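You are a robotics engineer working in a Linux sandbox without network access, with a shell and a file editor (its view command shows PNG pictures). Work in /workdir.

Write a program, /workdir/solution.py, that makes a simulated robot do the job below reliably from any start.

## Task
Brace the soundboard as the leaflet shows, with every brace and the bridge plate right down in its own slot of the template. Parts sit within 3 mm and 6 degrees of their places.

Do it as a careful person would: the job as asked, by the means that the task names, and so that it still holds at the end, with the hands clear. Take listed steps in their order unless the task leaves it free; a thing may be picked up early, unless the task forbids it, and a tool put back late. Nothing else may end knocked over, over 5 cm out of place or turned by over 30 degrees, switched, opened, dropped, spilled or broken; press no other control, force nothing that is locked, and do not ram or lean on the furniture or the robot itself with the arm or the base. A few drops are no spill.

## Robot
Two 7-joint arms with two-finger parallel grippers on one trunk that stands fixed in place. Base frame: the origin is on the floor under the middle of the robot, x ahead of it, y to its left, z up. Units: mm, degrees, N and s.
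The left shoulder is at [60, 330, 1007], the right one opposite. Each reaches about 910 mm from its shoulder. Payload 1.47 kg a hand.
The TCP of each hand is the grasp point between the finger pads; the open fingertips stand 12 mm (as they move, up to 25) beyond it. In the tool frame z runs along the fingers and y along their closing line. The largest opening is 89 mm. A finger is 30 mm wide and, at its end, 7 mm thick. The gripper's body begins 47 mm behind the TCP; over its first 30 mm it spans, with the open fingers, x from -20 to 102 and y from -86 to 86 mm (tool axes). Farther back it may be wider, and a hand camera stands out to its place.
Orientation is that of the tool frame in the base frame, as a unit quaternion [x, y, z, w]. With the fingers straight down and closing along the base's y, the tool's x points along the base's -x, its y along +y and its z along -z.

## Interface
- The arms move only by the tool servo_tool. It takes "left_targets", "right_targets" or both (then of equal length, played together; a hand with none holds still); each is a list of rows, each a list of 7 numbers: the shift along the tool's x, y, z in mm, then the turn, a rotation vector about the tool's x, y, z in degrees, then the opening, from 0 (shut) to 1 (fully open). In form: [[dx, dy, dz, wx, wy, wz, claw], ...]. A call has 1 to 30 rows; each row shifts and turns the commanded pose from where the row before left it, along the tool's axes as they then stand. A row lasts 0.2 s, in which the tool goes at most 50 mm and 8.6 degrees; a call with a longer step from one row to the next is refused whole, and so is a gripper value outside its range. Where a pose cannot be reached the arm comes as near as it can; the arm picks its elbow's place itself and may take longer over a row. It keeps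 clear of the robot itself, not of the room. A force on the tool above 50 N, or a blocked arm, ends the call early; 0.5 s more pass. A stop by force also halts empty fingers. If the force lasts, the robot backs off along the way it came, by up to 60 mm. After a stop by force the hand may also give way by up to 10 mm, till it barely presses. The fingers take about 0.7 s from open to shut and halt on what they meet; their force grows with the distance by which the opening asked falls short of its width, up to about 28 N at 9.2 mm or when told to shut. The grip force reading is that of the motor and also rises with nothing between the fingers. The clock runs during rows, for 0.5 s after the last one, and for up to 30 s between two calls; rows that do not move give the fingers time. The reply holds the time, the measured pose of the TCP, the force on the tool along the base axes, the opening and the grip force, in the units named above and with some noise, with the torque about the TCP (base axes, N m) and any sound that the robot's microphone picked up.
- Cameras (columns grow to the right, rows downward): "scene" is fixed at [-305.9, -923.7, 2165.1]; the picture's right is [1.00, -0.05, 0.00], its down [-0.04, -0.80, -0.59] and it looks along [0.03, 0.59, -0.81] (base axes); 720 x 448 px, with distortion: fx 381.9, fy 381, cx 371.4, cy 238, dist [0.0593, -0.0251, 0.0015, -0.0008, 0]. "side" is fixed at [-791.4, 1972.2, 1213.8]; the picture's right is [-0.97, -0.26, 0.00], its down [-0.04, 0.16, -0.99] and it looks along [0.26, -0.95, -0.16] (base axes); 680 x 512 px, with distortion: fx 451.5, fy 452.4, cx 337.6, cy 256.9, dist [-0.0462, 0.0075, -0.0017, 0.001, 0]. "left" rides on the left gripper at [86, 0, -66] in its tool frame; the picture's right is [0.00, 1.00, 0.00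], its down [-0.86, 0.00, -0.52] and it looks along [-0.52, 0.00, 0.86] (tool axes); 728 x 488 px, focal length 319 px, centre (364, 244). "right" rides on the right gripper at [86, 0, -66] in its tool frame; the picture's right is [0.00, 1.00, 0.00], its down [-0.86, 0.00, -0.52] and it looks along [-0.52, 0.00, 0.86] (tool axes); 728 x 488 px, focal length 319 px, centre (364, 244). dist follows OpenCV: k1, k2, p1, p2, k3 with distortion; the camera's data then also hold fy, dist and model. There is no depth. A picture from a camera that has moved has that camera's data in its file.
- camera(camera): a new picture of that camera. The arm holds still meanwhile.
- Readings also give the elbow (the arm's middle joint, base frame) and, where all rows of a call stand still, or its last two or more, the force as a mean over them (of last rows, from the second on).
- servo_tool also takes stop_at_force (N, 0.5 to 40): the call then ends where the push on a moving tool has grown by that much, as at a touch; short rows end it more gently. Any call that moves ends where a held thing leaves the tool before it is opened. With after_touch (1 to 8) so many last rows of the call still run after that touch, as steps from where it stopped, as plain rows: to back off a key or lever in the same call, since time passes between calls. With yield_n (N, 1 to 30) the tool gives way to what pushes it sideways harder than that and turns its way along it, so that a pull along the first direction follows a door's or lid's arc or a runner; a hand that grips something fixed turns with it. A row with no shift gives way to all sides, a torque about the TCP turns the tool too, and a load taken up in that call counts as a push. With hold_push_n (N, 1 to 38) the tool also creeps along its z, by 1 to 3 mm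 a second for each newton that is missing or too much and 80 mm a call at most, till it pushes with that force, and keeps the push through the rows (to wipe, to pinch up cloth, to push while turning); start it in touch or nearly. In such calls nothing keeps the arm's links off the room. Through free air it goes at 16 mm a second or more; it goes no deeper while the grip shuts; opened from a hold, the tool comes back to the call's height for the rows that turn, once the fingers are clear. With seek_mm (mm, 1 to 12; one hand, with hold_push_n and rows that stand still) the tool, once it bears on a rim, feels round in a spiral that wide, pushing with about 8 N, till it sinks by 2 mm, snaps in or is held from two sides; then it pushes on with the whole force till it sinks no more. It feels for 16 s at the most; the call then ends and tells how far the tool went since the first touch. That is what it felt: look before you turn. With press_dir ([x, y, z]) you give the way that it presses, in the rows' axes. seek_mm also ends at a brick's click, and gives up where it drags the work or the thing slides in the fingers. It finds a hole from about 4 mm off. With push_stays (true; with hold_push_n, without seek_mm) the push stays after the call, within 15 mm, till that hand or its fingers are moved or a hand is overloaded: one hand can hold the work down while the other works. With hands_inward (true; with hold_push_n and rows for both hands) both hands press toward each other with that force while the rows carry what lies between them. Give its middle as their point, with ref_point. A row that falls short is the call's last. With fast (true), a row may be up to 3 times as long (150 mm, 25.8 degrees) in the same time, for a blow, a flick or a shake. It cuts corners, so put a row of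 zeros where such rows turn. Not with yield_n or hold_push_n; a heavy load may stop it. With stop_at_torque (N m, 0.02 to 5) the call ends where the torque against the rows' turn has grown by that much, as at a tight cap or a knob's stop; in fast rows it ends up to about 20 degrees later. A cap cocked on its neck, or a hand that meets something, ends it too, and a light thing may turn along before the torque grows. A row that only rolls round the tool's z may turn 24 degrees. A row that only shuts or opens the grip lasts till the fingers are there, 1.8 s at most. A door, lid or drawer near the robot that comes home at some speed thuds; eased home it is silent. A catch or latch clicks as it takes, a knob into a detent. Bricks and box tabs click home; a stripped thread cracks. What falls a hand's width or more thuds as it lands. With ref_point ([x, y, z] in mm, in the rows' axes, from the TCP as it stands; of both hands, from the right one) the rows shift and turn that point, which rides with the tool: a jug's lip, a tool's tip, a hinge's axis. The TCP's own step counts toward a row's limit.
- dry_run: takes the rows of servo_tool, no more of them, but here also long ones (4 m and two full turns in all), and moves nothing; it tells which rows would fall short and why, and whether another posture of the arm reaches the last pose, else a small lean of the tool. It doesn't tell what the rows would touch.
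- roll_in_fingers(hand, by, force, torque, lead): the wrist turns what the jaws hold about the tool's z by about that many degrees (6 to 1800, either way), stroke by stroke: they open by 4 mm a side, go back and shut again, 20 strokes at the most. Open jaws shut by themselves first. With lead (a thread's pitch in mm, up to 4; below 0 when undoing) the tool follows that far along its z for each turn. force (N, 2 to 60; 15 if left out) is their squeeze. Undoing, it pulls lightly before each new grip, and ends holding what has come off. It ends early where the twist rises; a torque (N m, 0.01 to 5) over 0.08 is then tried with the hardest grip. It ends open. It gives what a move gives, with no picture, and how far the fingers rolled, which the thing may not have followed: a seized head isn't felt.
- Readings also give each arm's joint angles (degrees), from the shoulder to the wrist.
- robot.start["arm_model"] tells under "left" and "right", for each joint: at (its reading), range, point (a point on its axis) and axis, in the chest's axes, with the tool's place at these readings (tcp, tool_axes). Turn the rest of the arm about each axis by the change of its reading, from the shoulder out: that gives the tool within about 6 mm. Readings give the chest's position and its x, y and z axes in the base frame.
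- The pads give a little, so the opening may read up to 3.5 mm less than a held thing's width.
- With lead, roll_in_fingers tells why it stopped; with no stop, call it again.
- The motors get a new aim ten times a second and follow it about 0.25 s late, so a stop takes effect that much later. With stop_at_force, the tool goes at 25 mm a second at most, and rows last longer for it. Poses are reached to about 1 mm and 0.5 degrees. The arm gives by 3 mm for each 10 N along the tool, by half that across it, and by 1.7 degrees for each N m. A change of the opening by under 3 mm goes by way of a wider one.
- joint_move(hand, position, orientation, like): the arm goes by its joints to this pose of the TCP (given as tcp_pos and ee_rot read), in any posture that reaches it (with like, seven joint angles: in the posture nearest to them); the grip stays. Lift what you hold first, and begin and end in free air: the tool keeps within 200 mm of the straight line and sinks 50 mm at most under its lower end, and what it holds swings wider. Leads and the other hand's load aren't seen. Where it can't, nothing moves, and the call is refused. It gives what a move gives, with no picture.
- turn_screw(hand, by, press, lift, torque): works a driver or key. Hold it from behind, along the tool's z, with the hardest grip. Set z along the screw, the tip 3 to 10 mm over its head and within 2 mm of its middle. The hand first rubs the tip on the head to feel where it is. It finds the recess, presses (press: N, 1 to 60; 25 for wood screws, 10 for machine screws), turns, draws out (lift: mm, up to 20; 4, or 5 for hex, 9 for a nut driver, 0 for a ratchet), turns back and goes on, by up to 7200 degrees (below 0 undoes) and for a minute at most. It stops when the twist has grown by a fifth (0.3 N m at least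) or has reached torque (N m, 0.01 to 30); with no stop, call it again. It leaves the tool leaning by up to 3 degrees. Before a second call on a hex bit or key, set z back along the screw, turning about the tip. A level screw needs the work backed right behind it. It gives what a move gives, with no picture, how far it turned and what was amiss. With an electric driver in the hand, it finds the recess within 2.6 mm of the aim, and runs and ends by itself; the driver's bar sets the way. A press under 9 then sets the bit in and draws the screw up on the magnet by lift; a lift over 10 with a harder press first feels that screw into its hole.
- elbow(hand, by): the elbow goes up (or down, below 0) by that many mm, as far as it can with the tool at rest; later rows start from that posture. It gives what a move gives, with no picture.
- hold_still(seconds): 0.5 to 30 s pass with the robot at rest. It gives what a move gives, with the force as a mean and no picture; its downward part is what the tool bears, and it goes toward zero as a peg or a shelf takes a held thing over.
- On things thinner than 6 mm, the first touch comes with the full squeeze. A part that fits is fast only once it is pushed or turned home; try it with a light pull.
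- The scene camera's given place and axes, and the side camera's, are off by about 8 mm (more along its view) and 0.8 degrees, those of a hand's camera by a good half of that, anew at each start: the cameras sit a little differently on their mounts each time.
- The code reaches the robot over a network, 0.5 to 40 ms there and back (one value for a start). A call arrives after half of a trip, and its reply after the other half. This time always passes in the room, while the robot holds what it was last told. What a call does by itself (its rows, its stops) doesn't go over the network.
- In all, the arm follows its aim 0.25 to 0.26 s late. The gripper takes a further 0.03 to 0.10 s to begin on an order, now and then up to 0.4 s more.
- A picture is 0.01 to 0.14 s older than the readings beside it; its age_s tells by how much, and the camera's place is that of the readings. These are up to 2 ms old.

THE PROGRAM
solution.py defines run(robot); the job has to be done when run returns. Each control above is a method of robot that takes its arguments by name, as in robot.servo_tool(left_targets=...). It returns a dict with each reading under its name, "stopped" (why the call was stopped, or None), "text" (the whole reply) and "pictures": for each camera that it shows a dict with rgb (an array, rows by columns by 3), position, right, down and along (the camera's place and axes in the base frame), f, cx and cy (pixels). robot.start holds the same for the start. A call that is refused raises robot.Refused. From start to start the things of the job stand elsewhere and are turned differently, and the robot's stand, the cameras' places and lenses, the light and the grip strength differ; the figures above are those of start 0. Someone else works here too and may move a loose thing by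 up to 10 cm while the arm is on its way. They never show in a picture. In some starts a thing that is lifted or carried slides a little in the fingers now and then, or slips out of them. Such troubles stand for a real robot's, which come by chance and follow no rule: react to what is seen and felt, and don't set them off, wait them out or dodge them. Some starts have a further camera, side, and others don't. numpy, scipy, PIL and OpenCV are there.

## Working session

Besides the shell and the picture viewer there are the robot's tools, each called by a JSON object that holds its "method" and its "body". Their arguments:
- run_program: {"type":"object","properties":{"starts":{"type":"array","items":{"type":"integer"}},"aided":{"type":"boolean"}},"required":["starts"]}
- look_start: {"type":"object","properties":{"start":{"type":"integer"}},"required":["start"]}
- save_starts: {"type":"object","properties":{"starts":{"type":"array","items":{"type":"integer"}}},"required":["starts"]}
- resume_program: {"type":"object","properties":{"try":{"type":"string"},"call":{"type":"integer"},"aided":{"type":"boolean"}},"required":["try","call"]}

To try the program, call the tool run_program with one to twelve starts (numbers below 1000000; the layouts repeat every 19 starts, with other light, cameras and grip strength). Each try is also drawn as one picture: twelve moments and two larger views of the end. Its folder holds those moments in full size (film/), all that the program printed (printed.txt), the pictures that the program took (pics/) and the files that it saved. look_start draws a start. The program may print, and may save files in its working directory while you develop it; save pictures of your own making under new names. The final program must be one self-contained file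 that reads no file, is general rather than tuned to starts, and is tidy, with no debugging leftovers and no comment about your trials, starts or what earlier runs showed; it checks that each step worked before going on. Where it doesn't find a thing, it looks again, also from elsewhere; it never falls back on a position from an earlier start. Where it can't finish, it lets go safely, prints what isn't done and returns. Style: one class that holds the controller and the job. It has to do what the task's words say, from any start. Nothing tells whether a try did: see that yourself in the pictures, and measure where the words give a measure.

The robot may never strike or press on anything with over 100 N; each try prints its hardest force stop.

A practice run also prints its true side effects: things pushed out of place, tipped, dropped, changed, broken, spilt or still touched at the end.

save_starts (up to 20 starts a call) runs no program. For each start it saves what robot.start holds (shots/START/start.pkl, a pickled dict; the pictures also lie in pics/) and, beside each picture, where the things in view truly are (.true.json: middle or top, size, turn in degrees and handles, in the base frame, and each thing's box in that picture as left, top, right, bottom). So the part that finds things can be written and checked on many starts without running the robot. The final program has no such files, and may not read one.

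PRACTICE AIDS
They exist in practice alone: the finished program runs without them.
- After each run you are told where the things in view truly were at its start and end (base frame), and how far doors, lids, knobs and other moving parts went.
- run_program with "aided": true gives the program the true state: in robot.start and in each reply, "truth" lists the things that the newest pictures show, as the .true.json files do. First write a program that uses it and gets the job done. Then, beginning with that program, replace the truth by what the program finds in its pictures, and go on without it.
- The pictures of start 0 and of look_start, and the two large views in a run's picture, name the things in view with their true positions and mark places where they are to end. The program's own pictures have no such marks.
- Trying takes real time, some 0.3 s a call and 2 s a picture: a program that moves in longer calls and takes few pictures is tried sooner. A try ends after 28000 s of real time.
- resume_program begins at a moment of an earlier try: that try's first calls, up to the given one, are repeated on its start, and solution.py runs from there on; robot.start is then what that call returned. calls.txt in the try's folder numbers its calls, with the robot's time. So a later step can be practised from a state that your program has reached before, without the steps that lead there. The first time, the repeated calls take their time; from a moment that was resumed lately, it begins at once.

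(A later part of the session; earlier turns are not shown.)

```bash
cd /workdir && sed -n 420,830p core.py
```

```text
    def view_of(self, hand, picture):
        """Prepares a picture of a hand camera: its pose, what the gripper hides, and its signals."""
        rgb = cv2.GaussianBlur(picture["rgb"].astype(np.float32), (0, 0), 0.6) + 1
        red, green, blue = cv2.split(rgb)
        white = np.percentile(rgb.max(2), 97)
        ratio = red / blue
        purple = cv2.GaussianBlur((red + blue - 2 * green) / rgb.mean(2), (0, 0), 0.8)
        mat = (ratio < 0.78) & (blue > 0.3 * white)
        bench, tint = (np.median(ratio[mat]), np.median(purple[mat])) if mat.sum() > 3000 else (0.6, 0.05)
        view = Record(hand=hand, rgb=rgb, f=picture["f"], centre=np.array([picture["cx"], picture["cy"]], float),
                      measured=self.measured(hand), camera=self.tool(hand) @ self.mount[hand],
                      pale=rgb.min(2) / white, warm=(red - bench * blue) / white * 1.5,
                      wood=ratio / bench - 1, purple=purple - tint)
        clear = np.zeros(red.shape, np.uint8)
        clear[5:450, 5:-5] = 1
        gap = self.readings[hand + "_gripper_width"]
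        tip, half = fingertip(gap), gap / 2
        for side in (-1, 1):
            for sections in ([(half, tip), (half + 8, tip), (half + 15, tip - 18), (half + 16, tip - 45), (half, tip - 45)],
                             [(half + 22, tip - 38), (half - 1, tip - 38), (8, -50), (62, -50)]):
                corners = [(x, side * y, z) for y, z in sections for x in (-16, 16)]
                pixels = project(view, apply(inv(self.mount[hand]), corners))
                cv2.fillConvexPoly(clear, cv2.convexHull(pixels.astype(np.int32)), 0)
        view.clear = cv2.erode(clear, np.ones((9, 9))).astype(np.float32)
        return view

    def picture(self, hand):
        self.readings.update(self.robot.hold_still(seconds=0.5))
        view = self.view_of(hand, self.robot.camera(camera=hand)["pictures"][hand])
        view.n = dbg_picture(view)  # dbg
        return view

    def viewpoint(self, hand, spot, heading, distance, tilt=0, aside=0):
        """A tool pose that shows the spot in the clear part of the picture, leaning as far as reach demands."""
        tool = tool_pose((0, 0, 0), heading, tilt)
        tool[:3, 3] = spot - tool[:3, :3] @ apply(self.mount[hand], (aside, -0.22 * distance, distance))
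        outward = bearing(spot - apply(inv(self.template[hand]), self.shoulder[hand]))
        for lean in range(0, 55, 5):
            leaning = pose(spot, outward, -lean) @ inv(pose(spot, outward)) @ tool
            lowest = apply(leaning, [(x, y, 25) for x in (-15, 15) for y in (-50, 50)])[:, 2].min()
            leaning = raised(leaning, max(0, 40 - lowest))
            if self.strain(hand, leaning)[0] < MAX_STRETCH - 10:
                break
        return leaning

    def look(self, hand, spot, heading, distance, tilt=0, aside=0):
        self.use(hand)
        self.travel(hand, self.viewpoint(hand, np.asarray(spot, float), heading, distance, tilt, aside))
        return self.picture(hand)

    def match_template(self, view):
        """The best match of the slot pattern in a picture, as a score and a pose in the base frame."""
        xs, ys = np.arange(100, 1150, 2.0), np.arange(-700, 700, 2.0)
        to_camera = inv(view.measured @ self.mount[view.hand])
        best = (0, None)
        for height in self.shoulder[view.hand][2] - np.arange(200, 320, 15):
            local = apply(to_camera, grid(xs, ys, height))
            plan = sample(view.pale, project(view, local), 0.4)
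            plan -= cv2.GaussianBlur(plan, (0, 0), 5)
            for yaw in range(-21, 22, 3):
                pattern = np.zeros((241, 201), np.float32)
                for kind, x, y, turn in SLOTS:
                    ring = apply(pose(yaw=yaw) @ pose((x, y, 0), turn), np.c_[plan_outline(kind), np.zeros(4)])
                    cv2.fillPoly(pattern, [np.int32((ring[:, :2] / 2 + (100, 120)) * 16)], 1, shift=4)
                pattern -= cv2.GaussianBlur(pattern, (0, 0), 5)
                _, score, _, (u, v) = cv2.minMaxLoc(cv2.matchTemplate(plan, pattern, cv2.TM_CCORR_NORMED))
                if score > best[0]:
                    best = (score, pose((xs[u + 100], ys[v + 120], height), yaw))
        return best

    def find_template(self):
        """Finds the template in the first pictures, or else from other places."""
        def views():
            for hand in HANDS:
                yield self.view_of(hand, self.robot.start["pictures"][hand])
            for hand, across in itertools.product(HANDS, (250, 450)):
                self.use(hand)
                self.move(hand, tool_pose(self.shoulder[hand] + (400, -across * HANDS[hand], 40), 0, 45))
                yield self.picture(hand)

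        for view in views():
            score, guess = self.match_template(view)
            if guess is not None:
                fit = fit_edges([(slot_edges, "pale")], guess, [view], (15, 15, 15, 1, 1, 3), (8, 4, 2, 1.5))
                dbg("template", view.hand, score, P(guess), P(fit.pose), fit.support, fit.count)  # dbg
                if fit.support > 0.6 and fit.count > 200:
                    self.template = {hand: pose(fit.pose[:3, 3], bearing(fit.pose[:2, 0])) for hand in HANDS}
                    return
        raise RuntimeError("the template was not found")

    def calibrate(self, hand):
        """Works out how a camera sits on its hand, and where the template lies for that arm."""
        side, first, shots = HANDS[hand], self.template[hand], []

        def residuals(values):
            mount, template = CAMERA_MOUNT @ twist(values[:6]), first @ twist(values[6:])
            errors = [(project(view, apply(inv(view.measured @ mount) @ template, points)) - pixels).ravel()
                      for view, points, pixels in shots]
            return np.concatenate(errors + [values / (6, 6, 6, 0.6, 0.6, 0.6, 15, 15, 15, 0.1, 0.1, 2)])

        for x, y, heading, distance, tilt in ((-20, 20, -90 * side, 290, 0), (-30, 50 * side, -90 * side, 170, -12),
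                                              (-20, 30 * side, 0, 220, 30), (-50, 50 * side, 0, 170, 0),
                                              (-30, 50 * side, 90 * side, 170, 0), (-20, 20, 90 * side, 250, 25)):
            view = self.look(hand, (x, y, 0), heading, distance, tilt)
            fit = fit_edges([(slot_edges, "pale")], np.eye(4), [view], (10, 10, 10, 1, 1, 1), (16, 8, 4, 2, 1))
            dbg("calib view", view.n, untwist(fit.pose), fit.support, fit.count)  # dbg
            if fit.support > 0.6 and fit.count > 120:
                to_camera = inv(view.camera) @ fit.pose
                points = trace(view, view.pale, to_camera, slot_edges(inv(to_camera)[:3, 3], None), 1).points[::8]
                shots.append((view, points, project(view, apply(to_camera, points))))
                result = least_squares(residuals, np.zeros(12), loss="soft_l1")
                self.mount[hand], self.template[hand] = CAMERA_MOUNT @ twist(result.x[:6]), first @ twist(result.x[6:])
                dbg("calib", hand, result.x, "rms", np.sqrt(np.mean(result.fun[:-12] ** 2)), P(self.template[hand]))  # dbg
        if len(shots) < 4:
            raise RuntimeError(f"the {hand} camera could not be calibrated")

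    @staticmethod
    def plan_map(views, signal, xs, ys, heights):
        """What each view shows at each place of a plan, at each of the heights; masked where it is hidden."""
        layers = []
        for view, height in itertools.product(views, heights):
            local = apply(inv(view.camera), grid(xs, ys, height))
            pixels = project(view, local)
            hidden = (sample(view.clear, pixels) < 0.99) | (local[..., 2] < 25)
            layers.append(np.ma.array(sample(getattr(view, signal), pixels), mask=hidden))
        return np.ma.stack(layers)

    def refine(self, part, views, reach=3):
        """Fits a loose part to pictures."""
        cues = cues_for(part.kind, not self.over_board(part.pose[:3, 3]))
        return fit_edges(cues, part.pose, views, (reach, reach, 0, 0, 0, 3), (reach, reach / 2, 1.5, 1))

    @staticmethod
    def over_board(point, margin=0):
        return (BOARD_X[0] - margin < point[0] < BOARD_X[1] + margin
                and BOARD_Y[0] - margin < point[1] < BOARD_Y[1] + margin)

    def read_notch(self, part, views):
        """Tells the two long braces and their ends apart by where the side face is broken."""
        scores = {}
        for (kind, heights), end in itertools.product(((NOTCHED, (11, 13, 15)), (BRIDGING, (1, 3, 5))), (1, -1)):
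            contrasts = []
            for view in views:
                to_camera = inv(view.camera) @ part.pose
                eye = inv(to_camera)[:3, 3]
                if abs(eye[1]) < 0.2 * eye[2]:
                    continue
                points = [[(end * NOTCH_AT + u + k, np.sign(eye[1]) * 4.5, h) for h in heights for k in (-2, 0, 2)]
                          for u in (-12, 0, 12)]
                pixels = project(view, apply(to_camera, points))
                if sample(view.clear, pixels).min() > 0.99:
                    before, middle, after = sample(view.rgb, pixels)
                    contrasts.append(min(norm(middle - other, axis=1).mean() for other in (before, after)))
            scores[kind, end] = np.mean(contrasts) if contrasts else 0
        dbg("notch", scores)  # dbg
        part.kind, end = max(scores, key=scores.get)
        part.pose = part.pose @ pose(yaw=0 if end > 0 else 180)

    def survey(self, hand):
        """Looks over the bench on a hand's side of the board and lists the parts there."""
        side = HANDS[hand]
        edge = BOARD_Y[side > 0]
        views = [self.look(hand, (10, edge + side * out, BENCH), heading * side, 320)
                 for out, heading in ((70, 90), (230, 90), (260, -90), (90, -90))]
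        self.loose = [part for part in self.loose if side * (part.pose[1, 3] - edge) < 0]
        xs, ys = np.arange(BOARD_X[0] - 80.0, 380), edge + side * np.arange(3.0, 480)
        places = grid(xs, ys, 0)[..., :2]
        level = self.plan_map(views, "wood", xs, ys, (BENCH + 1, BENCH + 7.5))
        mat = np.zeros(places.shape[:2], np.uint8)
        cv2.fillConvexPoly(mat, cv2.convexHull(cv2.findNonZero(opened((level.min(0) < 0.2).filled(False), 25))), 1)
        wood = (level.min(0) > 0.45).filled(False) & (cv2.erode(mat, np.ones((7, 7))) > 0)
        plate = ((self.plan_map(views, "purple", xs, ys, (REST + 3,)).mean(0) > 0.04)
                 & (self.plan_map(views, "wood", xs, ys, (REST + 3,)).min(0) > 0.45)).filled(False)
        dbg_image("survey", np.dstack([wood * 255, plate * 255, mat * 80]))  # dbg
        for points in blobs(opened(plate, 9) & mat, places):
            if 2200 < len(points) < 4800:
                centre = points.mean(0)
                yaw = bearing(np.linalg.svd(points - centre, full_matrices=False)[2][0])
                guesses = [Record(kind=PLATE, pose=pose((*centre, REST), yaw + turn) @ pose((0, -2.5, 0))) for turn in (0, 180)]
                fit = max((self.refine(guess, views, 6) for guess in guesses), key=lambda f: f.support)
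                dbg("plate", len(points), P(fit.pose), fit.support, fit.count)  # dbg
                if fit.support > 0.45:
                    self.loose.append(Record(kind=PLATE, pose=fit.pose, views=views))
        wood &= cv2.dilate(opened(wood, 23), np.ones((7, 7))) == 0
        for points in blobs(opened(wood, 3), places):
            for centre, yaw, length, width in bars(points):
                kind = min((k for k in SIZES if k != PLATE), key=lambda k: abs(SIZES[k][0] - length))
                if abs(SIZES[kind][0] - length) > 12:
                    dbg("bar?", centre, yaw, length, width)  # dbg
                    continue
                part = Record(kind=kind, pose=pose((*centre, BENCH), yaw), views=views)
                fit = self.refine(part, views, 4)
                part.pose = fit.pose
                if kind == NOTCHED:
                    self.read_notch(part, views)
                dbg("bar", part.kind, centre, yaw, length, width, P(part.pose), fit.support, fit.count)  # dbg
                if fit.support > 0.5:
                    self.loose.append(part)

    # ---- Planning ----

    @staticmethod
    def grip_pose(kind, heading, offset, tilt):
        """The tool's pose in a part's frame, with the fingertips just clear of the template once it is seated."""
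        lowest = -0.3 - 0.12 * abs(tilt) if kind == PLATE else TEMPLATE + 1.5
        tips = (0.3 * tilt, 0, lowest + FINGER_HALF_WIDTH * np.sin(np.radians(abs(tilt))))
        return pose((offset, 0, 0), heading) @ tool_pose(tips, 0, tilt) @ pose((0, 0, -fingertip(SIZES[kind][1])))

    def clearance(self, tool, opening, skip):
        """The least distance of the fingers from the other parts and from the board."""
        tip, half = fingertip(opening), opening / 2
        points = apply(tool, [(x, side * (half + y), tip - z) for x in (-15, -7, 0, 7, 15) for side in (-1, 1)
                              for y, z in ((0, 0), (FINGER_THICKNESS, 0), (FINGER_THICKNESS, 8), (14, 17))])
        boxes = [(part.pose, SIZES[part.kind][:3]) for part in self.loose + self.placed if part is not skip]
        boxes.append((pose((0, sum(BOARD_Y) / 2, BENCH)), (np.ptp(BOARD_X), np.ptp(BOARD_Y), BOARD - BENCH)))
        return min(norm(np.maximum(np.abs(apply(inv(at), points) - (0, 0, size[2] / 2)) - np.divide(size, 2), 0),
                        axis=1).min() for at, size in boxes)

    def effort(self, hand, tool):
        """A cost for working at a pose; infinite where the arm can't."""
        stretch, roll = np.max([self.strain(hand, raised(tool, up)) for up in (0, 60)], axis=0)
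        if stretch > MAX_STRETCH:
            return np.inf
        return max(0, stretch - 612) * 0.5 + max(0, roll - 140) * 0.5 + max(0, roll - 165) * 2

    def grips(self, kind):
        """The ways to hold a part, each with a cost."""
        length = SIZES[kind][0]
        limit = 16 if kind == PLATE else min(100, length / 2 - 20)
        offsets = np.linspace(-limit, limit, 2 * int(limit // 9) + 1)
        for heading, offset, tilt in itertools.product((0, 180), offsets, (0, 6, 12, 18, 24, 30, 35, -6, -12)):
            if kind == BRIDGING and abs(offset - NOTCH_AT) < 30:
                continue
            grip = self.grip_pose(kind, heading, offset, tilt)
            marks = [(u, 0, SIZES[kind][4]) for u in (-length / 2, length / 2)] + [(NOTCH_AT, 0, 16)] * (kind == NOTCHED)
            x, y, z = apply(inv(grip @ CAMERA_MOUNT), marks).T
            watched = np.any((z > 0) & (y > -0.6 * z) & (y < 0.03 * z))
            cost = abs(tilt) * (1.0 if kind == PLATE else 0.4) + 0.12 * abs(offset) + (0 if watched else 10)
            if kind == BRIDGING:
                cost += 0.3 * abs(offset - NOTCH_AT)
            yield grip, cost

    def transfers(self, part, start, goal):
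        """The ways for one hand to take a part from one pose to another, the cheapest first."""
        width = SIZES[part.kind][1]
        goals = [goal] if part.kind in (NOTCHED, BRIDGING, PLATE) else [goal, goal @ pose(yaw=180)]
        options = []
        for grip, cost in self.grips(part.kind):
            for hand in HANDS:
                taking = self.effort(hand, start @ grip)
                for end in goals if taking < np.inf else ():
                    swing = abs(wrap(heading_of(end @ grip) - heading_of(start @ grip)))
                    total = cost + taking + self.effort(hand, end @ grip) + 0.01 * swing
                    if total < np.inf:
                        options.append(Record(part=part, hand=hand, grip=grip, goal=end, cost=total))
        options = sorted(options, key=lambda o: o.cost)[:60]
        for option in options:
            room = min(self.clearance(start @ option.grip, width + 8, part),
                       self.clearance(option.goal @ option.grip, width + 8, part))
            option.cost += 10 * max(0, 3 - room)
        return sorted(options, key=lambda o: o.cost)

    def relay_spots(self, kind):
        """Flat, free places on the board's margin that both hands can reach."""
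        length = SIZES[kind][0]
        spots = [(-175, -100, 90)] if length < 240 else []
        if length < 100:
            spots += [(-168, -35, 90), (-162, -35, 55), (-162, -35, 125)]
        return [pose((x, y, BOARD), yaw) for x, y, yaw in spots]

    def choose(self, kind, slot):
        """The next transfer that brings a part of this kind to the slot, directly or by way of a relay spot."""
        parts = [part for part in self.loose if part.kind == kind]
        options = [o for part in parts for o in self.transfers(part, part.pose, slot)[:6]]
        if min((o.cost for o in options), default=np.inf) > 45:
            for part, spot in itertools.product(parts, self.relay_spots(kind)):
                onward = self.transfers(part, spot, slot)
                for option in self.transfers(part, part.pose, spot)[:3] if onward else ():
                    option.cost += onward[0].cost + 35
                    options.append(option)
        for option in sorted(options, key=lambda o: o.cost)[:12]:
            self.use(option.hand)
            take, put = option.part.pose @ option.grip, option.goal @ option.grip
            if self.reachable(option.hand, raised(take, 60), take, raised(take, 60), raised(put, 40), put):
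                dbg("plan", kind, option.hand, "cost", option.cost, "from", P(option.part.pose), "to", P(option.goal), "grip", P(option.grip))  # dbg
                return option
        return None

    # ---- Handling ----

    def holds(self, hand, kind):
        return -4 < self.readings[hand + "_gripper_width"] - SIZES[kind][1] < 1.5

    def held_pose(self, job):
        """Measures how the part sits in the fingers, as the tool's pose in the part's frame."""
        view = self.picture(job.hand)
        tool = self.tool(job.hand)
        guess = tool @ inv(job.grip)
        fit = fit_edges(cues_for(job.part.kind, False), guess, [view], (3, 1, 1, 0, 2, 0.5))
        dbg("in hand", view.n, untwist(inv(guess) @ fit.pose), fit.support, fit.count)  # dbg
        return inv(fit.pose) @ tool

    def take(self, job):
        """Checks where the part lies, then grips it."""
        hand, part = job.hand, job.part
        width = SIZES[part.kind][1]
        self.travel(hand, raised(part.pose @ job.grip, 60))
        view = self.picture(hand)
        fresh = self.refine(part, [view])
        dbg("fresh", view.n, untwist(inv(part.pose) @ fresh.pose), fresh.support, fresh.count)  # dbg
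        if fresh.support < 0.5 or fresh.count < 12:
            return False
        part.pose = self.refine(Record(kind=part.kind, pose=fresh.pose), [view] + part.views).pose
        target = part.pose @ job.grip
        self.move(hand, raised(target, 24), opening=width + 10, step=8)
        if self.move(hand, target, step=4, stop_at_force=5):
            self.set_fingers(hand, 0)
            dbg("gripped", self.readings[hand + "_gripper_width"], self.readings[hand + "_grasp_force"], self.readings[hand + "_force"], "rel", untwist(inv(target) @ self.tool(hand)))  # dbg
            if self.holds(hand, part.kind):
                touch = inv(part.pose) @ self.tool(hand)
                job.grip[[0, 2], 3] = touch[[0, 2], 3]
                self.held_pose(job)
                return True
            self.set_fingers(hand, width + 10)
        self.move(hand, raised(self.tool(hand), 60))
        return False

    def carry(self, job):
        """Lifts the part and brings it over its goal, keeping its ends away from the leaflet."""
        hand, half = job.hand, SIZES[job.part.kind][0] / 2
        start, end = (raised(p, CARRY_HEIGHT - p[2, 3]) for p in (job.part.pose, job.goal))
        self.move(hand, start @ job.grip, step=12)
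        back = pose((min(0, LEAFLET_X - half - abs(job.grip[0, 3]) - start[0, 3]), 0, 0)) @ start
        return self.move(hand, back @ job.grip, end @ job.grip, step=25, turn=6) and self.holds(hand, job.part.kind)

    def height_over_goal(self, job):
        tool = self.tool(job.hand)
        return tool[2, 3] - (job.goal @ job.grip)[2, 3]

    def set_down(self, job):
        """Lowers the part till it touches, feels for its slot if it stays high, and lets go."""
        hand, kind = job.hand, job.part.kind
        entry = {BRIDGING: 22, PLATE: 14}.get(kind, 10)
        self.move(hand, raised(job.goal @ job.grip, entry), step=6)
        self.held_pose(job)
        target = job.goal @ job.grip
        for dx, dy in ((0, 0), (0, 0), (0.7, 0), (-0.7, 0), (0, 0.7), (0, -0.7), (1.4, 0), (-1.4, 0)):
            target = job.goal @ pose((dx, dy, 0)) @ job.grip
            self.move(hand, raised(target, min(entry - 2, self.height_over_goal(job) + 2)), raised(target, -4), step=1, stop_at_force=8)
            dbg("touch", self.height_over_goal(job), untwist(inv(job.goal) @ self.tool(hand) @ inv(job.grip)), self.readings[hand + "_force"], self.readings[hand + "_ft_torque"])  # dbg
            if kind == PLATE or self.height_over_goal(job) < 0.6:
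                break
        self.set_fingers(hand, SIZES[kind][1] + 9)
        self.move(hand, raised(self.tool(hand), 30), step=8)

    def inspect(self, hand, kind, goal):
        """Measures from two sides how a part lies against its slot."""
        heading = bearing(goal[:2, 0])
        heading = min((heading, heading + 180), key=lambda h: self.strain(hand, tool_pose(goal[:3, 3], h))[1])
        distance = 130 + 0.3 * SIZES[kind][0]
        views = [self.look(hand, goal[:3, 3], heading, distance, aside=side * 0.3 * distance) for side in (-1, 1)]
        fit = fit_edges(cues_for(kind, False), goal, views, (2, 2, 2, 0, 2, 2))
        dbg("inspect", kind, [v.n for v in views], untwist(inv(goal) @ fit.pose), fit.support, fit.count)  # dbg
        return fit, views

    # ---- The job ----

    def fill(self, kind, slot):
        """Brings a part into a slot."""
        for _ in range(2):
            job = self.choose(kind, slot)
            if job and self.take(job):
                self.loose = [part for part in self.loose if part is not job.part]
                if self.carry(job):
                    self.set_down(job)
                    fit, views = self.inspect(job.hand, kind, job.goal)
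                    if norm(job.goal[:3, 3] - slot[:3, 3]) < 1:
                        self.placed.append(Record(kind=kind, pose=slot))
                        return
                    self.loose.append(Record(kind=kind, pose=job.goal, views=[]))
                    continue
                dbg("LOST")  # dbg
                self.look(job.hand, job.part.pose[:3, 3], 0, 300)  # dbg
                self.look(job.hand, (0, 0, 0), 0, 300)  # dbg
                return  # dbg
            for hand in HANDS:
                self.survey(hand)
        raise RuntimeError(f"the {kind} could not be set")

    def run(self):
        try:
            self.find_template()
            for hand in ("right", "left"):
                self.calibrate(hand)
                self.survey(hand)
            for kind, x, y, yaw in SLOTS:
                dbg("=====", kind)  # dbg
                self.fill(kind, pose((x, y, 0), yaw))
        except RuntimeError as trouble:
            print("Not done:", trouble)
        for hand in HANDS:
            self.park(hand)


def run(robot):
    Bracer(robot).run()
```

```bash
cd /workdir && cat build.py devtail.py ed.py replay.py pics.py vis.py; ls; ls runs; cat shots/0/pics/*right*.true.json | head -c 3000
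```

```text
import sys,re
src=open('core.py').read()
if len(sys.argv)>1 and sys.argv[1]=='final':
    out=''.join(l for l in src.splitlines(True) if not l.rstrip().endswith('# dbg'))
else:
    out=src+open('devtail.py').read()
    open('dev.py','w').write(out)
    for extra in sys.argv[1:]: out+=open(extra).read()
compile(out,'solution.py','exec')
open('solution.py','w').write(out)


# ---------------- development harness ----------------
import pickle, traceback, time, os
np.set_printoptions(precision=2, suppress=True, linewidth=200)
_S = Record(calls=[], n=0, imgs=0, out=".", views={})
def _fmt(v):
    if isinstance(v, (float, np.floating)): return f"{v:.2f}"
    if isinstance(v, dict): return "{" + ", ".join(f"{k}: {_fmt(x)}" for k, x in v.items()) + "}"
    return str(v)
def dbg(*a): print(f"[{len(_S.calls)}]", *map(_fmt, a))
def P(T): return np.r_[T[:3, 3], Rotation.from_matrix(T[:3, :3]).as_euler("ZYX", degrees=True)]
def dbg_picture(view):
    if getattr(_S, "keep", False): _S.views[len(_S.calls)] = view
    return len(_S.calls)
def dbg_image(name, im):
    cv2.imwrite(os.path.join(_S.out, f"dbg_{len(_S.calls):03d}_{name}.png"), np.uint8(im))
class _Rec:
    def __init__(s, robot): s._r = robot; s.start = robot.start; s.Refused = robot.Refused
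    def __getattr__(s, name):
        def call(**k):
            r = getattr(s._r, name)(**k)
            q = dict(r); q["pictures"] = {h: {**c, "rgb": cv2.imencode(".png", c["rgb"])[1]} for h, c in r.get("pictures", {}).items()}
            _S.calls.append((name, k, q)); return r
        return call
_run = run
def run(robot):
    t0 = time.process_time()
    try: _run(_Rec(robot))
    except Exception: traceback.print_exc(); print(traceback.format_exc())
    finally:
        pickle.dump((robot.start, _S.calls), open("rec.pkl", "wb")); print("cpu", time.process_time() - t0, "calls", len(_S.calls))
import re,sys
class Ed:
    def __init__(s,f='core.py'): s.f=f; s.t=open(f).read()
    def rep(s,a,b):
        assert s.t.count(a)==1,(s.t.count(a),a); s.t=s.t.replace(a,b)
    def span(s,name):
        m=re.search(r'^( *)(@[^\n]*\n *)?def '+name+r'\(',s.t,re.M); assert m,name
        ind=len(m.group(1)); rest=s.t[m.end():]
        e=re.search(r'\n\n+(?= {0,%d}\S)'%ind,rest); return m.start(),(m.end()+e.start()+1 if e else len(s.t))
    def fn(s,name,new):
        a,b=s.span(name); s.t=s.t[:a]+new.strip('\n')+'\n'+s.t[b:]
    def after(s,name,new):
        a,b=s.span(name); top=not s.t[a:].startswith(' '); s.t=s.t[:b]+('\n\n' if top else '\n')+new.strip('\n')+'\n'+s.t[b:]
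    def drop(s,name):
        a,b=s.span(name); s.t=s.t[:a]+s.t[b:].lstrip('\n')
    def save(s): open(s.f,'w').write(s.t)
import sys,pickle,cv2,importlib,numpy as np
class End(Exception): pass
class Fake:
    class Refused(Exception): pass
    def __init__(s,d,upto=None): s.start,s.calls=pickle.load(open(d+'/rec.pkl','rb')); s.i=0; s.upto=upto or len(s.calls)
    def __getattr__(s,name):
        def call(**k):
            import dev
            if s.i>=s.upto: raise End()
            n,k0,r=s.calls[s.i]
            if n!=name: print('DIVERGED at',s.i,n,name); raise End()
            s.i+=1; dev._S.calls.append(None)
            r=dict(r); r['pictures']={h:{**c,'rgb':cv2.imdecode(c['rgb'],1)} for h,c in r['pictures'].items()}
            return r
        return call
def replay(d,upto=None,keep=False):
    import dev
    dev._S.calls.clear(); dev._S.out='v'; dev._S.keep=keep
    b=dev.Bracer(Fake(d,upto))
    try: b.run()
    except End: pass
    return b
if __name__=='__main__': replay(sys.argv[1],int(sys.argv[2]) if len(sys.argv)>2 else None)
import sys,pickle,cv2
from mont import *
d=sys.argv[1]; start,calls=pickle.load(open(d+'/rec.pkl','rb'))
ns=[int(a) for a in sys.argv[2].split(',')]
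ims=[cv2.imdecode(list(calls[n-1][2]['pictures'].values())[0]['rgb'],1) for n in ns]
cv2.imwrite('v/a.png',mont(ims,int(sys.argv[3]) if len(sys.argv)>3 else 2,float(sys.argv[4]) if len(sys.argv)>4 else 1.,ns)[...,::-1])
from dev import *
import dev
from mont import mont
def overlay(view,model,signal,T,sc=4,reach=1.5,pad=15,maxw=1500):
    tc=inv(view.camera)@T; e=model(inv(tc)[:3,3],T[2,:3]); t=trace(view,getattr(view,signal),tc,e,reach)
    if t is None: return np.zeros((10,10,3),np.uint8)
    p=project(view,apply(tc,t.points)); lo=np.maximum(p.min(0)-pad,0).astype(int); hi=np.minimum(p.max(0)+pad,(728,488)).astype(int)
    sc=min(sc,maxw/(hi[0]-lo[0]))
    im=cv2.resize(np.clip(view.rgb[lo[1]:hi[1],lo[0]:hi[0]],0,255).astype(np.uint8),None,fx=sc,fy=sc,interpolation=cv2.INTER_CUBIC)
    good=t.found&(np.abs(t.offset)<.6+.35*t.scale)
    f=lambda q:tuple(np.int32(((q-lo+.5)*sc-.5)*16))
    for a,b,g,fo in zip(p,t.pixels,good,t.found):
        cv2.circle(im,f(a),24,(0,200,0) if g else (255,0,0),-1,cv2.LINE_AA,4)
        if fo and not g: cv2.line(im,f(a),f(b),(255,0,255),1,cv2.LINE_AA,4)
    return im
def stack(ims,name='v/a.png'):
    W=max(i.shape[1] for i in ims); cv2.imwrite(name,np.vstack([np.pad(i,((0,4),(0,W-i.shape[1]),(0,0))) for i in ims])[...,::-1])
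def row(ims):
    H=max(i.shape[0] for i in ims); return np.hstack([np.pad(i,((0,H-i.shape[0]),(0,4),(0,0))) for i in ims])
ba0.npy
ba0.py
ba1.npy
ba1.py
boards.pkl
build.py
cams.pkl
cams2.pkl
col0.py
core.py
dev.py
devtail.py
e1.py
ed.py
geo.py
kin.py
lib0.py
meas0.py
meas1.py
meas2.py
mont.py
pics
pics.py
reach0.py
replay.py
runs
shots
solution.py
start0
t0.py
t1.py
t2.py
t3.py
t4.py
t5.py
v
vis.py
002_start0
003_start0
004_start0
005_start0
006_start0
{"time_s": 0.0, "things": [{"name": "notched brace", "centre": [626.0, 371.0, 748.0], "size": [356.0, 9.0, 17.0], "yaw": -2.0, "tilt": 0, "foot_top_z": [740.0, 757.0], "box": [612, 189, 728, 367]}, {"name": "bridging brace", "centre": [628.0, -217.0, 748.0], "size": [356.0, 9.0, 17.0], "yaw": -1.0, "tilt": 0, "foot_top_z": [740.0, 757.0], "box": [290, 191, 314, 368]}, {"name": "wide brace", "centre": [578.0, 431.0, 748.0], "size": [230.0, 13.0, 16.0], "yaw": -1.0, "tilt": 0, "foot_top_z": [740.0, 756.0], "box": [673, 242, 728, 324]}, {"name": "long tone bar", "centre": [590.0, 474.0, 748.0], "size": [205.0, 8.0, 16.0], "yaw": 0.0, "tilt": 0, "foot_top_z": [740.0, 756.0], "box": [700, 282, 728, 324]}, {"name": "short tone bar", "centre": [503.0, 595.0, 748.0], "size": [160.0, 8.0, 16.0], "yaw": -82.0, "tilt": 0, "foot_top_z": [740.0, 756.0]}, {"name": "finger brace", "centre": [550.0, -277.0, 748.0], "size": [74.0, 8.0, 16.0], "yaw": -64.0, "tilt": 0, "foot_top_z": [740.0, 756.0], "box": [238, 242, 283, 266]}, {"name": "stub brace", "centre": [614.0, -262.0, 748.0], "size": [50.0, 8.0, 16.0], "yaw": -6.0, "tilt": 0, "foot_top_z": [740.0, 756.0], "box": [271, 273, 279, 302]}, {"name": "stub brace", "centre": [700.0, -265.0, 748.0], "size": [50.0, 8.0, 16.0], "yaw": 10.0, "tilt": 0, "foot_top_z": [740.0, 756.0], "box": [274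, 314, 288, 339]}, {"name": "finger brace", "centre": [499.0, -376.0, 748.0], "size": [74.0, 8.0, 16.0], "yaw": -3.0, "tilt": 0, "foot_top_z": [740.0, 756.0], "box": [173, 200, 194, 249]}, {"name": "stub brace", "centre": [643.0, -349.0, 748.0], "size": [50.0, 8.0, 16.0], "yaw": -16.0, "tilt": 0, "foot_top_z": [740.0, 756.0], "box": [221, 288, 230, 298]}, {"name": "stub brace", "centre": [772.0, -291.0, 748.0], "size": [50.0, 8.0, 16.0], "yaw": 10.0, "tilt": 0, "foot_top_z": [740.0, 756.0], "box": [266, 343, 279, 366]}, {"name": "bridge plate", "centre": [661.0, -415.0, 755.0], "size": [40.0, 132.0, 3.0], "yaw": -98.0, "tilt": 0, "foot_top_z": [754.0, 757.0], "box": [171, 284, 201, 337]}]}
```

```bash
cd /workdir && ls -la --time-style=full-iso runs/006_start0 | head -20; ls -la --time-style=full-iso runs/006_start0/pics | sed -n '4,6p;$p'; grep -n "" runs/006_start0/printed.txt | sed -n '95,175p' | cut -c1-230
```

```text
total 43224
drwxr-xr-x 4 agent agent     4096 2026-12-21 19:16:29.325463905 +0000 .
drwxr-xr-x 7 agent agent     4096 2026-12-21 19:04:41.247418452 +0000 ..
-rw-r--r-- 1 agent agent     7893 1970-01-01 00:00:00.000000000 +0000 calls.txt
-rw-r--r-- 1 agent agent     4012 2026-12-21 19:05:35.490762727 +0000 dbg_031_survey.png
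-rw-r--r-- 1 agent agent     3673 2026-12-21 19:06:25.190511593 +0000 dbg_062_survey.png
drwxr-xr-x 2 agent agent     4096 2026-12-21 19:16:29.253463903 +0000 film
-rw-r--r-- 1 agent agent  2057340 1970-01-01 00:00:00.000000000 +0000 film.png
drwxr-xr-x 2 agent agent     4096 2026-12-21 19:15:56.854057958 +0000 pics
-rw-r--r-- 1 agent agent    44055 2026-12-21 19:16:00.517462912 +0000 printed.txt
-rw-r--r-- 1 agent agent 42072692 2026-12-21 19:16:00.517462912 +0000 rec.pkl
-rw-r--r-- 1 agent agent    43488 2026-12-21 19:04:41.257289561 +0000 solution.py
-rw-r--r-- 1 agent agent    194 1970-01-01 00:00:00.000000000 +0000 000_left.json
-rw-r--r-- 1 agent agent 505209 1970-01-01 00:00:00.000000000 +0000 000_left.png
-rw-r--r-- 1 agent agent    195 1970-01-01 00:00:00.000000000 +0000 000_right.json
-rw-r--r-- 1 agent agent 467601 1970-01-01 00:00:00.000000000 +0000 409_right.png
95:[93] move left [-309.6   520.08  256.24   -0.26   -0.24  179.97] err [-0.    0.3  -0.7   0.    0.23  0.23] F [0.8, -0.1, 0.0] w 88.90 q7 -32.40 t 143.40 
96:[94] plan bridging brace right cost 50.15 from [ -42.53 -287.6   -21.     -0.91    0.      0.  ] to [  26.15   26.15    0.   -135.      0.      0.  ] grip [100.     0.    30.92   0.     0.   180.  ]
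97:[95] move right [  55.39 -288.72   69.25   -0.79    0.31 -179.77] err [-2.07 -0.44  0.67  0.23 -0.31 -0.12] F [0.1, 0.6, 0.5] w 89.00 q7 0.10 t 147.70 
98:[97] fresh 97 [-0.39  0.31  0.    0.    0.   -0.05] 1.00 197
99:[98] move right [  55.22 -287.81   33.85   -0.91    0.31 -179.88] err [-2.05 -1.18  0.07  0.12 -0.31  0.01] F [0.5, -0.3, -0.6] w 18.90 q7 -0.20 t 151.20 
100:[99] move right [  56.03 -288.41    9.45   -0.91   -0.15 -179.88] err [-1.22 -0.6   0.47  0.12  0.15  0.01] F [0.4, 0.4, 0.1] w 18.90 q7 -0.50 t 152.90 
101:[100] gripped 8.60 27.90 [-0.9, 0.8, 1.5] rel [-1.22 -0.6   0.47  0.12  0.15  0.01]
102:[102] in hand 102 [ 0.26 -0.15  0.12  0.    0.11  0.03] 1.00 42
103:[103] move right [  55.3  -288.72   65.65   -0.91   -0.15 -179.88] err [-0.73 -0.28  0.8   0.12  0.15  0.01] F [0.6, -0.3, 0.5] w 8.60 q7 0.40 t 156.70 
104:[104] move right [ -44.45  -44.03   65.   -134.96   -0.16 -179.81] err [ 0.77  0.29  1.45  0.19  0.16 -0.04] F [-0.9, -0.6, -0.5] w 8.60 q7 149.10 t 162.00 
105:[105] move right [ -43.74  -43.83   51.8  -134.96   -0.27 -179.85] err [ 0.13 -0.07  0.65  0.15  0.27 -0.04] F [0.6, 0.2, -0.5] w 8.60 q7 149.00 t 163.10 
106:[107] in hand 107 [ 0.46 -0.08  0.    0.    0.2  -0.01] 1.00 42
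107:[108] move right [ -43.93  -43.23   30.1  -134.96   -0.08  179.98] err [-0.17  0.49 -3.65 -0.02  0.08 -0.04] F [-2.6, -1.4, 7.3] w 8.60 q7 148.50 t 170.00 
108:[108] touch -0.35 [-0.13 -0.57 -0.48 -0.02 -0.08  0.04] [-2.6, -1.4, 7.3] [-0.2, 0.22, -0.01]
109:[110] move right [ -44.45  -43.23   59.4  -134.96    0.01  179.77] err [ 0.01  0.43  0.7  -0.06 -0.15 -0.  ] F [-0.1, 0.9, 1.0] w 17.70 q7 149.20 t 173.10 
110:[111] move right [ 38.29 -54.23 155.26  45.37 -14.97 176.96] err [ 0.22 -0.84 -0.13 -0.07  0.26  0.03] F [0.3, 0.4, 0.1] w 88.60 q7 -24.10 t 178.80 
111:[114] move right [-50.22  52.66 152.1   45.2   -9.76 177.66] err [-1.01  0.31  0.23 -0.38 -0.04 -0.04] F [0.3, 0.2, 0.2] w 88.60 q7 -11.20 t 181.20 
112:[116] inspect bridging brace [113, 116] [ 0.32 -0.55 -0.27  0.   -0.15 -0.11] 0.99 369
113:[116] ===== bridge plate
114:[117] plan bridge plate right cost 44.26 from [  -9.33 -485.15   -7.     -7.63    0.      0.  ] to [ 0. 63.  0.  0.  0.  0.] grip [ -1.98   0.    24.89   0.   -18.   180.  ]
115:[118] move right [ -11.88 -483.03   76.99   -7.66  -17.79 -179.95] err [-1.07 -1.77  0.61  0.04 -0.21  0.03] F [0.1, -0.4, 0.7] w 88.60 q7 -19.70 t 186.00 
116:[120] fresh 120 [ 0.37  0.26  0.    0.    0.   -0.18] 0.86 89
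117:[121] move right [ -12.05 -484.43   40.69   -7.52  -17.69  179.9 ] err [-1.34 -0.21  0.83 -0.04 -0.31 -0.18] F [0.0, 0.5, -0.2] w 49.70 q7 -22.80 t 188.80 
118:[122] move right [ -10.64 -484.12   17.09   -7.65  -18.15  179.95] err [ 0.08 -0.7   0.87 -0.03  0.15 -0.06] F [0.4, 0.4, -1.2] w 49.70 q7 -26.20 t 190.60 
119:[123] gripped 39.90 28.00 [0.6, -0.2, 0.3] rel [-0.1  -0.17  1.02 -0.03  0.15 -0.06]
120:[125] in hand 125 [ 0.7  -0.04  1.07 -0.   -0.59 -0.33] 0.92 58
121:[126] move right [ -11.27 -484.33   59.69   -7.65  -18.15  179.95] err [-0.5  -0.41  0.05 -0.03  0.15 -0.06] F [-0.2, 0.8, -0.2] w 39.90 q7 -22.40 t 194.20 
122:[127] move right [  -3.85  -12.83   60.83   -1.06  -17.98 -179.83] err [-1.69 75.83 -1.54 -0.15 -0.02  1.01] F [0.3, 1.2, 0.4] w 0.00 q7 27.50 t 198.90 stopped in row 22 (right hand): the held thing left the tool
123:[127] LOST
124:[128] move right [   2.23 -492.84  213.6    -0.45   -0.38 -179.76] err [-1.58  4.66 -0.64  0.23  0.38  0.45] F [-0.3, 0.4, 0.1] w 88.80 q7 -19.60 t 202.40 
125:[131] move right [ -19.65  -25.34  216.62   -0.35   -7.94 -174.8 ] err [-0.74  1.32  1.37 -0.32 -0.41 -0.02] F [0.3, -0.5, -0.7] w 88.80 q7 23.30 t 206.40 
126:[133] ===== long tone bar
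127:[134] move right [-309.77 -660.5   257.97    0.47   -0.15 -180.  ] err [ 0.2   0.5  -1.9   0.    0.11 -0.46] F [-0.1, 0.0, -1.3] w 88.80 q7 -15.70 t 212.30 
128:[135] plan long tone bar left cost 2.42 from [-79.26 403.56 -21.     0.16   0.     0.  ] to [ -7.36 147.59   0.   -21.45   0.     0.  ] grip [ 18.33   0.    30.87   0.     0.   180.  ]
129:[136] move left [ -61.23  401.93   71.25   -0.26   -0.13 -179.92] err [-0.31  1.68 -1.38  0.08  0.13  0.43] F [-0.7, 0.7, 0.3] w 88.90 q7 -22.40 t 215.60 
130:[138] fresh 138 [-0.16  0.12  0.    0.    0.   -0.07] 1.00 145
131:[139] move left [ -61.42  403.01   34.85    0.2    -0.01 -179.92] err [-0.44  0.64 -0.98  0.08  0.01 -0.06] F [0.6, 0.0, 0.0] w 18.20 q7 -23.00 t 218.50 
132:[140] move left [ -61.92  403.2     9.55    0.2    -0.01 -179.92] err [-0.93  0.45  0.32  0.08  0.01 -0.06] F [-0.3, 0.5, 0.5] w 18.20 q7 -23.70 t 220.40 
133:[141] gripped 8.10 27.60 [-0.3, 0.9, -0.2] rel [-1.03  0.45  0.32  0.08  0.01 -0.06]
134:[143] in hand 143 [ 0.27 -0.26 -2.19 -0.   -0.64 -0.01] 1.00 44
135:[144] move left [ -62.53  402.83   65.95    0.2    -0.01 -179.92] err [-0.51  0.82  0.6   0.08  0.01 -0.06] F [-0.4, 0.8, 0.0] w 8.10 q7 -22.00 t 224.40 
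136:[145] move left [  7.31 141.49  65.1  -21.24   0.2  179.93] err [-1.41  0.31  1.45 -0.07 -0.2  -0.21] F [0.1, 0.6, -0.4] w 8.10 q7 -14.80 t 227.30 
137:[146] move left [  8.72 140.27  40.6  -21.6    0.09 179.95] err [ 0.34  0.93 -0.05 -0.05 -0.09  0.15] F [-0.9, 0.2, -0.4] w 8.10 q7 -15.40 t 228.80 
138:[148] in hand 148 [ 0.13  0.1   1.55  0.    0.37 -0.11] 1.00 43
139:[149] move left [   9.12  141.17   32.    -21.71   -0.36 -179.96] err [ 0.39 -0.05 -5.45  0.04  0.36  0.26] F [-0.6, 1.7, 0.6] w 8.10 q7 -15.70 t 233.40 stopped in row 14 (left hand): the force on the tool changed
140:[149] touch 1.45 [ 0.58  0.15  1.34  0.04 -0.36 -0.26] [-0.6, 1.7, 0.6] [0.05, 0.03, 0.01]
141:[150] move left [  9.02 140.87  31.7  -21.48  -0.04 179.86] err [ 0.4   0.26 -5.15 -0.14  0.04  0.03] F [0.1, -1.1, 0.3] w 8.10 q7 -15.40 t 235.80 stopped in row 10 (left hand): the force on the tool changed
142:[150] touch 1.15 [ 0.43 -0.33  1.14 -0.14 -0.04 -0.03] [0.1, -1.1, 0.3] [-0.03, -0.01, 0.0]
143:[151] move left [  9.62 140.87  32.4  -21.46  -0.16 179.88] err [ 0.26  0.05 -5.85 -0.12  0.16  0.01] F [-0.1, 0.2, -0.1] w 8.10 q7 -15.30 t 238.60 stopped in row 11 (left hand): the force on the tool changed
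144:[151] touch 1.85 [ 1.05 -0.1   1.81 -0.12 -0.16 -0.01] [-0.1, 0.2, -0.1] [-0.01, -0.02, 0.04]
145:[152] move left [  8.62 141.07  30.2  -21.6    0.32 179.91] err [ 0.66  0.23 -3.65 -0.09 -0.32  0.15] F [-2.1, 1.0, 6.9] w 8.10 q7 -15.20 t 241.30 
146:[152] touch -0.35 [-0.21 -0.23 -0.25 -0.09  0.32 -0.15] [-2.1, 1.0, 6.9] [0.09, 0.33, -0.05]
147:[154] move left [  8.32 140.88  59.8  -21.6    0.43 179.89] err [-0.12  0.25  0.4   0.    0.   -0.  ] F [0.2, 0.2, -0.5] w 16.90 q7 -14.90 t 244.30 
148:[155] move left [-52.02 104.05 110.31 -21.6   -0.04 179.86] err [ 0.8   0.42  0.92 -0.14  0.04  0.15] F [0.0, 1.1, -0.3] w 88.70 q7 -9.20 t 246.20 
149:[158] move left [ -10.65  209.32  110.26  -21.46    0.11 -179.93] err [ 0.91  2.21 -0.16  0.07 -0.11  0.01] F [0.5, -0.1, 0.1] w 88.70 q7 -20.50 t 249.20 
150:[160] inspect long tone bar [157, 160] [-1.12 -0.46 -0.8  -0.    0.16 -0.2 ] 1.00 250
151:[160] ===== short tone bar
152:[161] plan short tone bar left cost 0.61 from [-167.08  525.16  -21.     98.      0.      0.  ] to [ 43.47 179.25   0.   158.55   0.     0.  ] grip [ -0.    -0.    30.87 180.     0.   180.  ]
153:[162] move left [-167.56  525.1    70.36  -81.92   -0.12 -179.92] err [-0.    0.48 -0.49  0.08  0.12 -0.08] F [0.7, -0.3, 0.2] w 88.70 q7 -116.50 t 253.40 
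154:[164] fresh 164 [0.27 0.13 0.   0.   0.   0.14] 1.00 118
155:[165] move left [-166.85  525.48   35.16  -81.92   -0.03 -179.99] err [-0.23 -0.33 -1.29  0.01  0.03 -0.02] F [-0.2, 0.9, -0.2] w 17.60 q7 -118.20 t 257.00 
156:[166] move left [-166.75  526.16   10.46  -82.01   -0.03 -179.99] err [-0.89 -0.53 -0.59  0.01  0.03  0.07] F [0.4, -0.1, 0.8] w 17.60 q7 -118.90 t 258.90 
157:[167] gripped 8.20 28.00 [-0.2, 0.2, 0.5] rel [-0.69 -0.51 -0.49  0.01  0.03 -0.02]
158:[169] in hand 169 [-0.57  0.04  0.34  0.    0.92  0.03] 1.00 39
159:[170] move left [-167.36  525.19   67.06  -82.01   -0.03 -179.99] err [0.68 0.21 0.3  0.01 0.03 0.07] F [1.0, 0.2, -0.8] w 8.20 q7 -117.10 t 262.70 
160:[171] move left [  42.94  180.67   67.39  -21.6    -0.18 -179.64] err [-0.32 -1.13 -0.02  0.36  0.18  0.15] F [0.8, -0.7, 1.0] w 8.20 q7 -19.80 t 266.80 
161:[172] move left [  42.84  178.95   40.89  -21.13    0.25 -179.84] err [ 0.22  0.51  0.48  0.16 -0.25 -0.32] F [0.7, -0.8, 0.4] w 8.20 q7 -19.50 t 268.70 
162:[174] in hand 174 [-0.31  0.11  0.03 -0.    0.49 -0.  ] 1.00 39
163:[175] move left [  43.54  179.65   31.59  -21.35    0.02 -179.8 ] err [ 0.62 -0.4  -4.22  0.2  -0.02 -0.1 ] F [0.8, 0.3, 0.6] w 8.20 q7 -19.70 t 273.40 stopped in row 14 (left hand): the force on the tool changed
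164:[175] touch 0.22 [-0.6  -0.51  0.22 -0.2  -0.02  0.1 ] [0.8, 0.3, 0.6] [-0.04, -0.03, -0.02]
165:[177] move left [  43.14  180.26   60.99  -21.35    0.02 -179.8 ] err [-0.57 -0.33  0.3   0.    0.    0.  ] F [0.2, 0.3, 0.5] w 16.70 q7 -19.50 t 275.80 
166:[178] move left [  -5.69  141.61   98.1   -21.35    0.02 -179.8 ] err [-1.14  0.49 -0.01  0.2  -0.02 -0.1 ] F [-0.1, 0.4, 0.3] w 88.70 q7 -15.00 t 277.10 
167:[181] move left [ 34.47 241.69  96.75 -21.46  -0.02 179.98] err [-0.26 -0.54  0.29 -0.02  0.02  0.01] F [-0.5, -0.2, -0.1] w 88.70 q7 -25.00 t 279.70 
168:[183] inspect short tone bar [180, 183] [-0.25 -0.31 -0.16  0.   -0.22  0.03] 1.00 207
169:[183] ===== finger brace
170:[184] plan finger brace left cost 10.00 from [-120.62 -346.32  -21.    -64.54    0.      0.  ] to [ 90.6   21.47   0.   -24.83   0.     0.  ] grip [ -2.88   0.    34.83   0.   -24.   180.  ]
171:[185] move left [-121.38 -342.83   73.83  -64.52  -23.82 -179.87] err [-0.55 -0.82 -0.25  0.14 -0.18 -0.02] F [-0.3, 0.1, -0.1] w 88.70 q7 -17.70 t 284.70 
172:[187] fresh 187 [-0.13  0.11  0.    0.    0.   -0.15] 1.00 62
173:[188] move left [-121.87 -343.55   39.03  -64.51  -23.98 -179.9 ] err [ 0.36 -0.01 -1.16  0.14 -0.02 -0.09] F [0.2, -0.7, 0.2] w 18.20 q7 -18.00 t 287.60 
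174:[189] move left [-121.77 -344.66   14.63  -64.58  -24.   -179.89] err [ 1.15  0.37 -0.37  0.12 -0.   -0.03] F [-0.6, -0.2, 0.7] w 18.20 q7 -18.20 t 289.40 
175:[190] gripped 8.00 27.60 [0.1, -0.1, -0.7] rel [ 1.07  0.33 -0.4  -0.12  0.44 -0.18]
```

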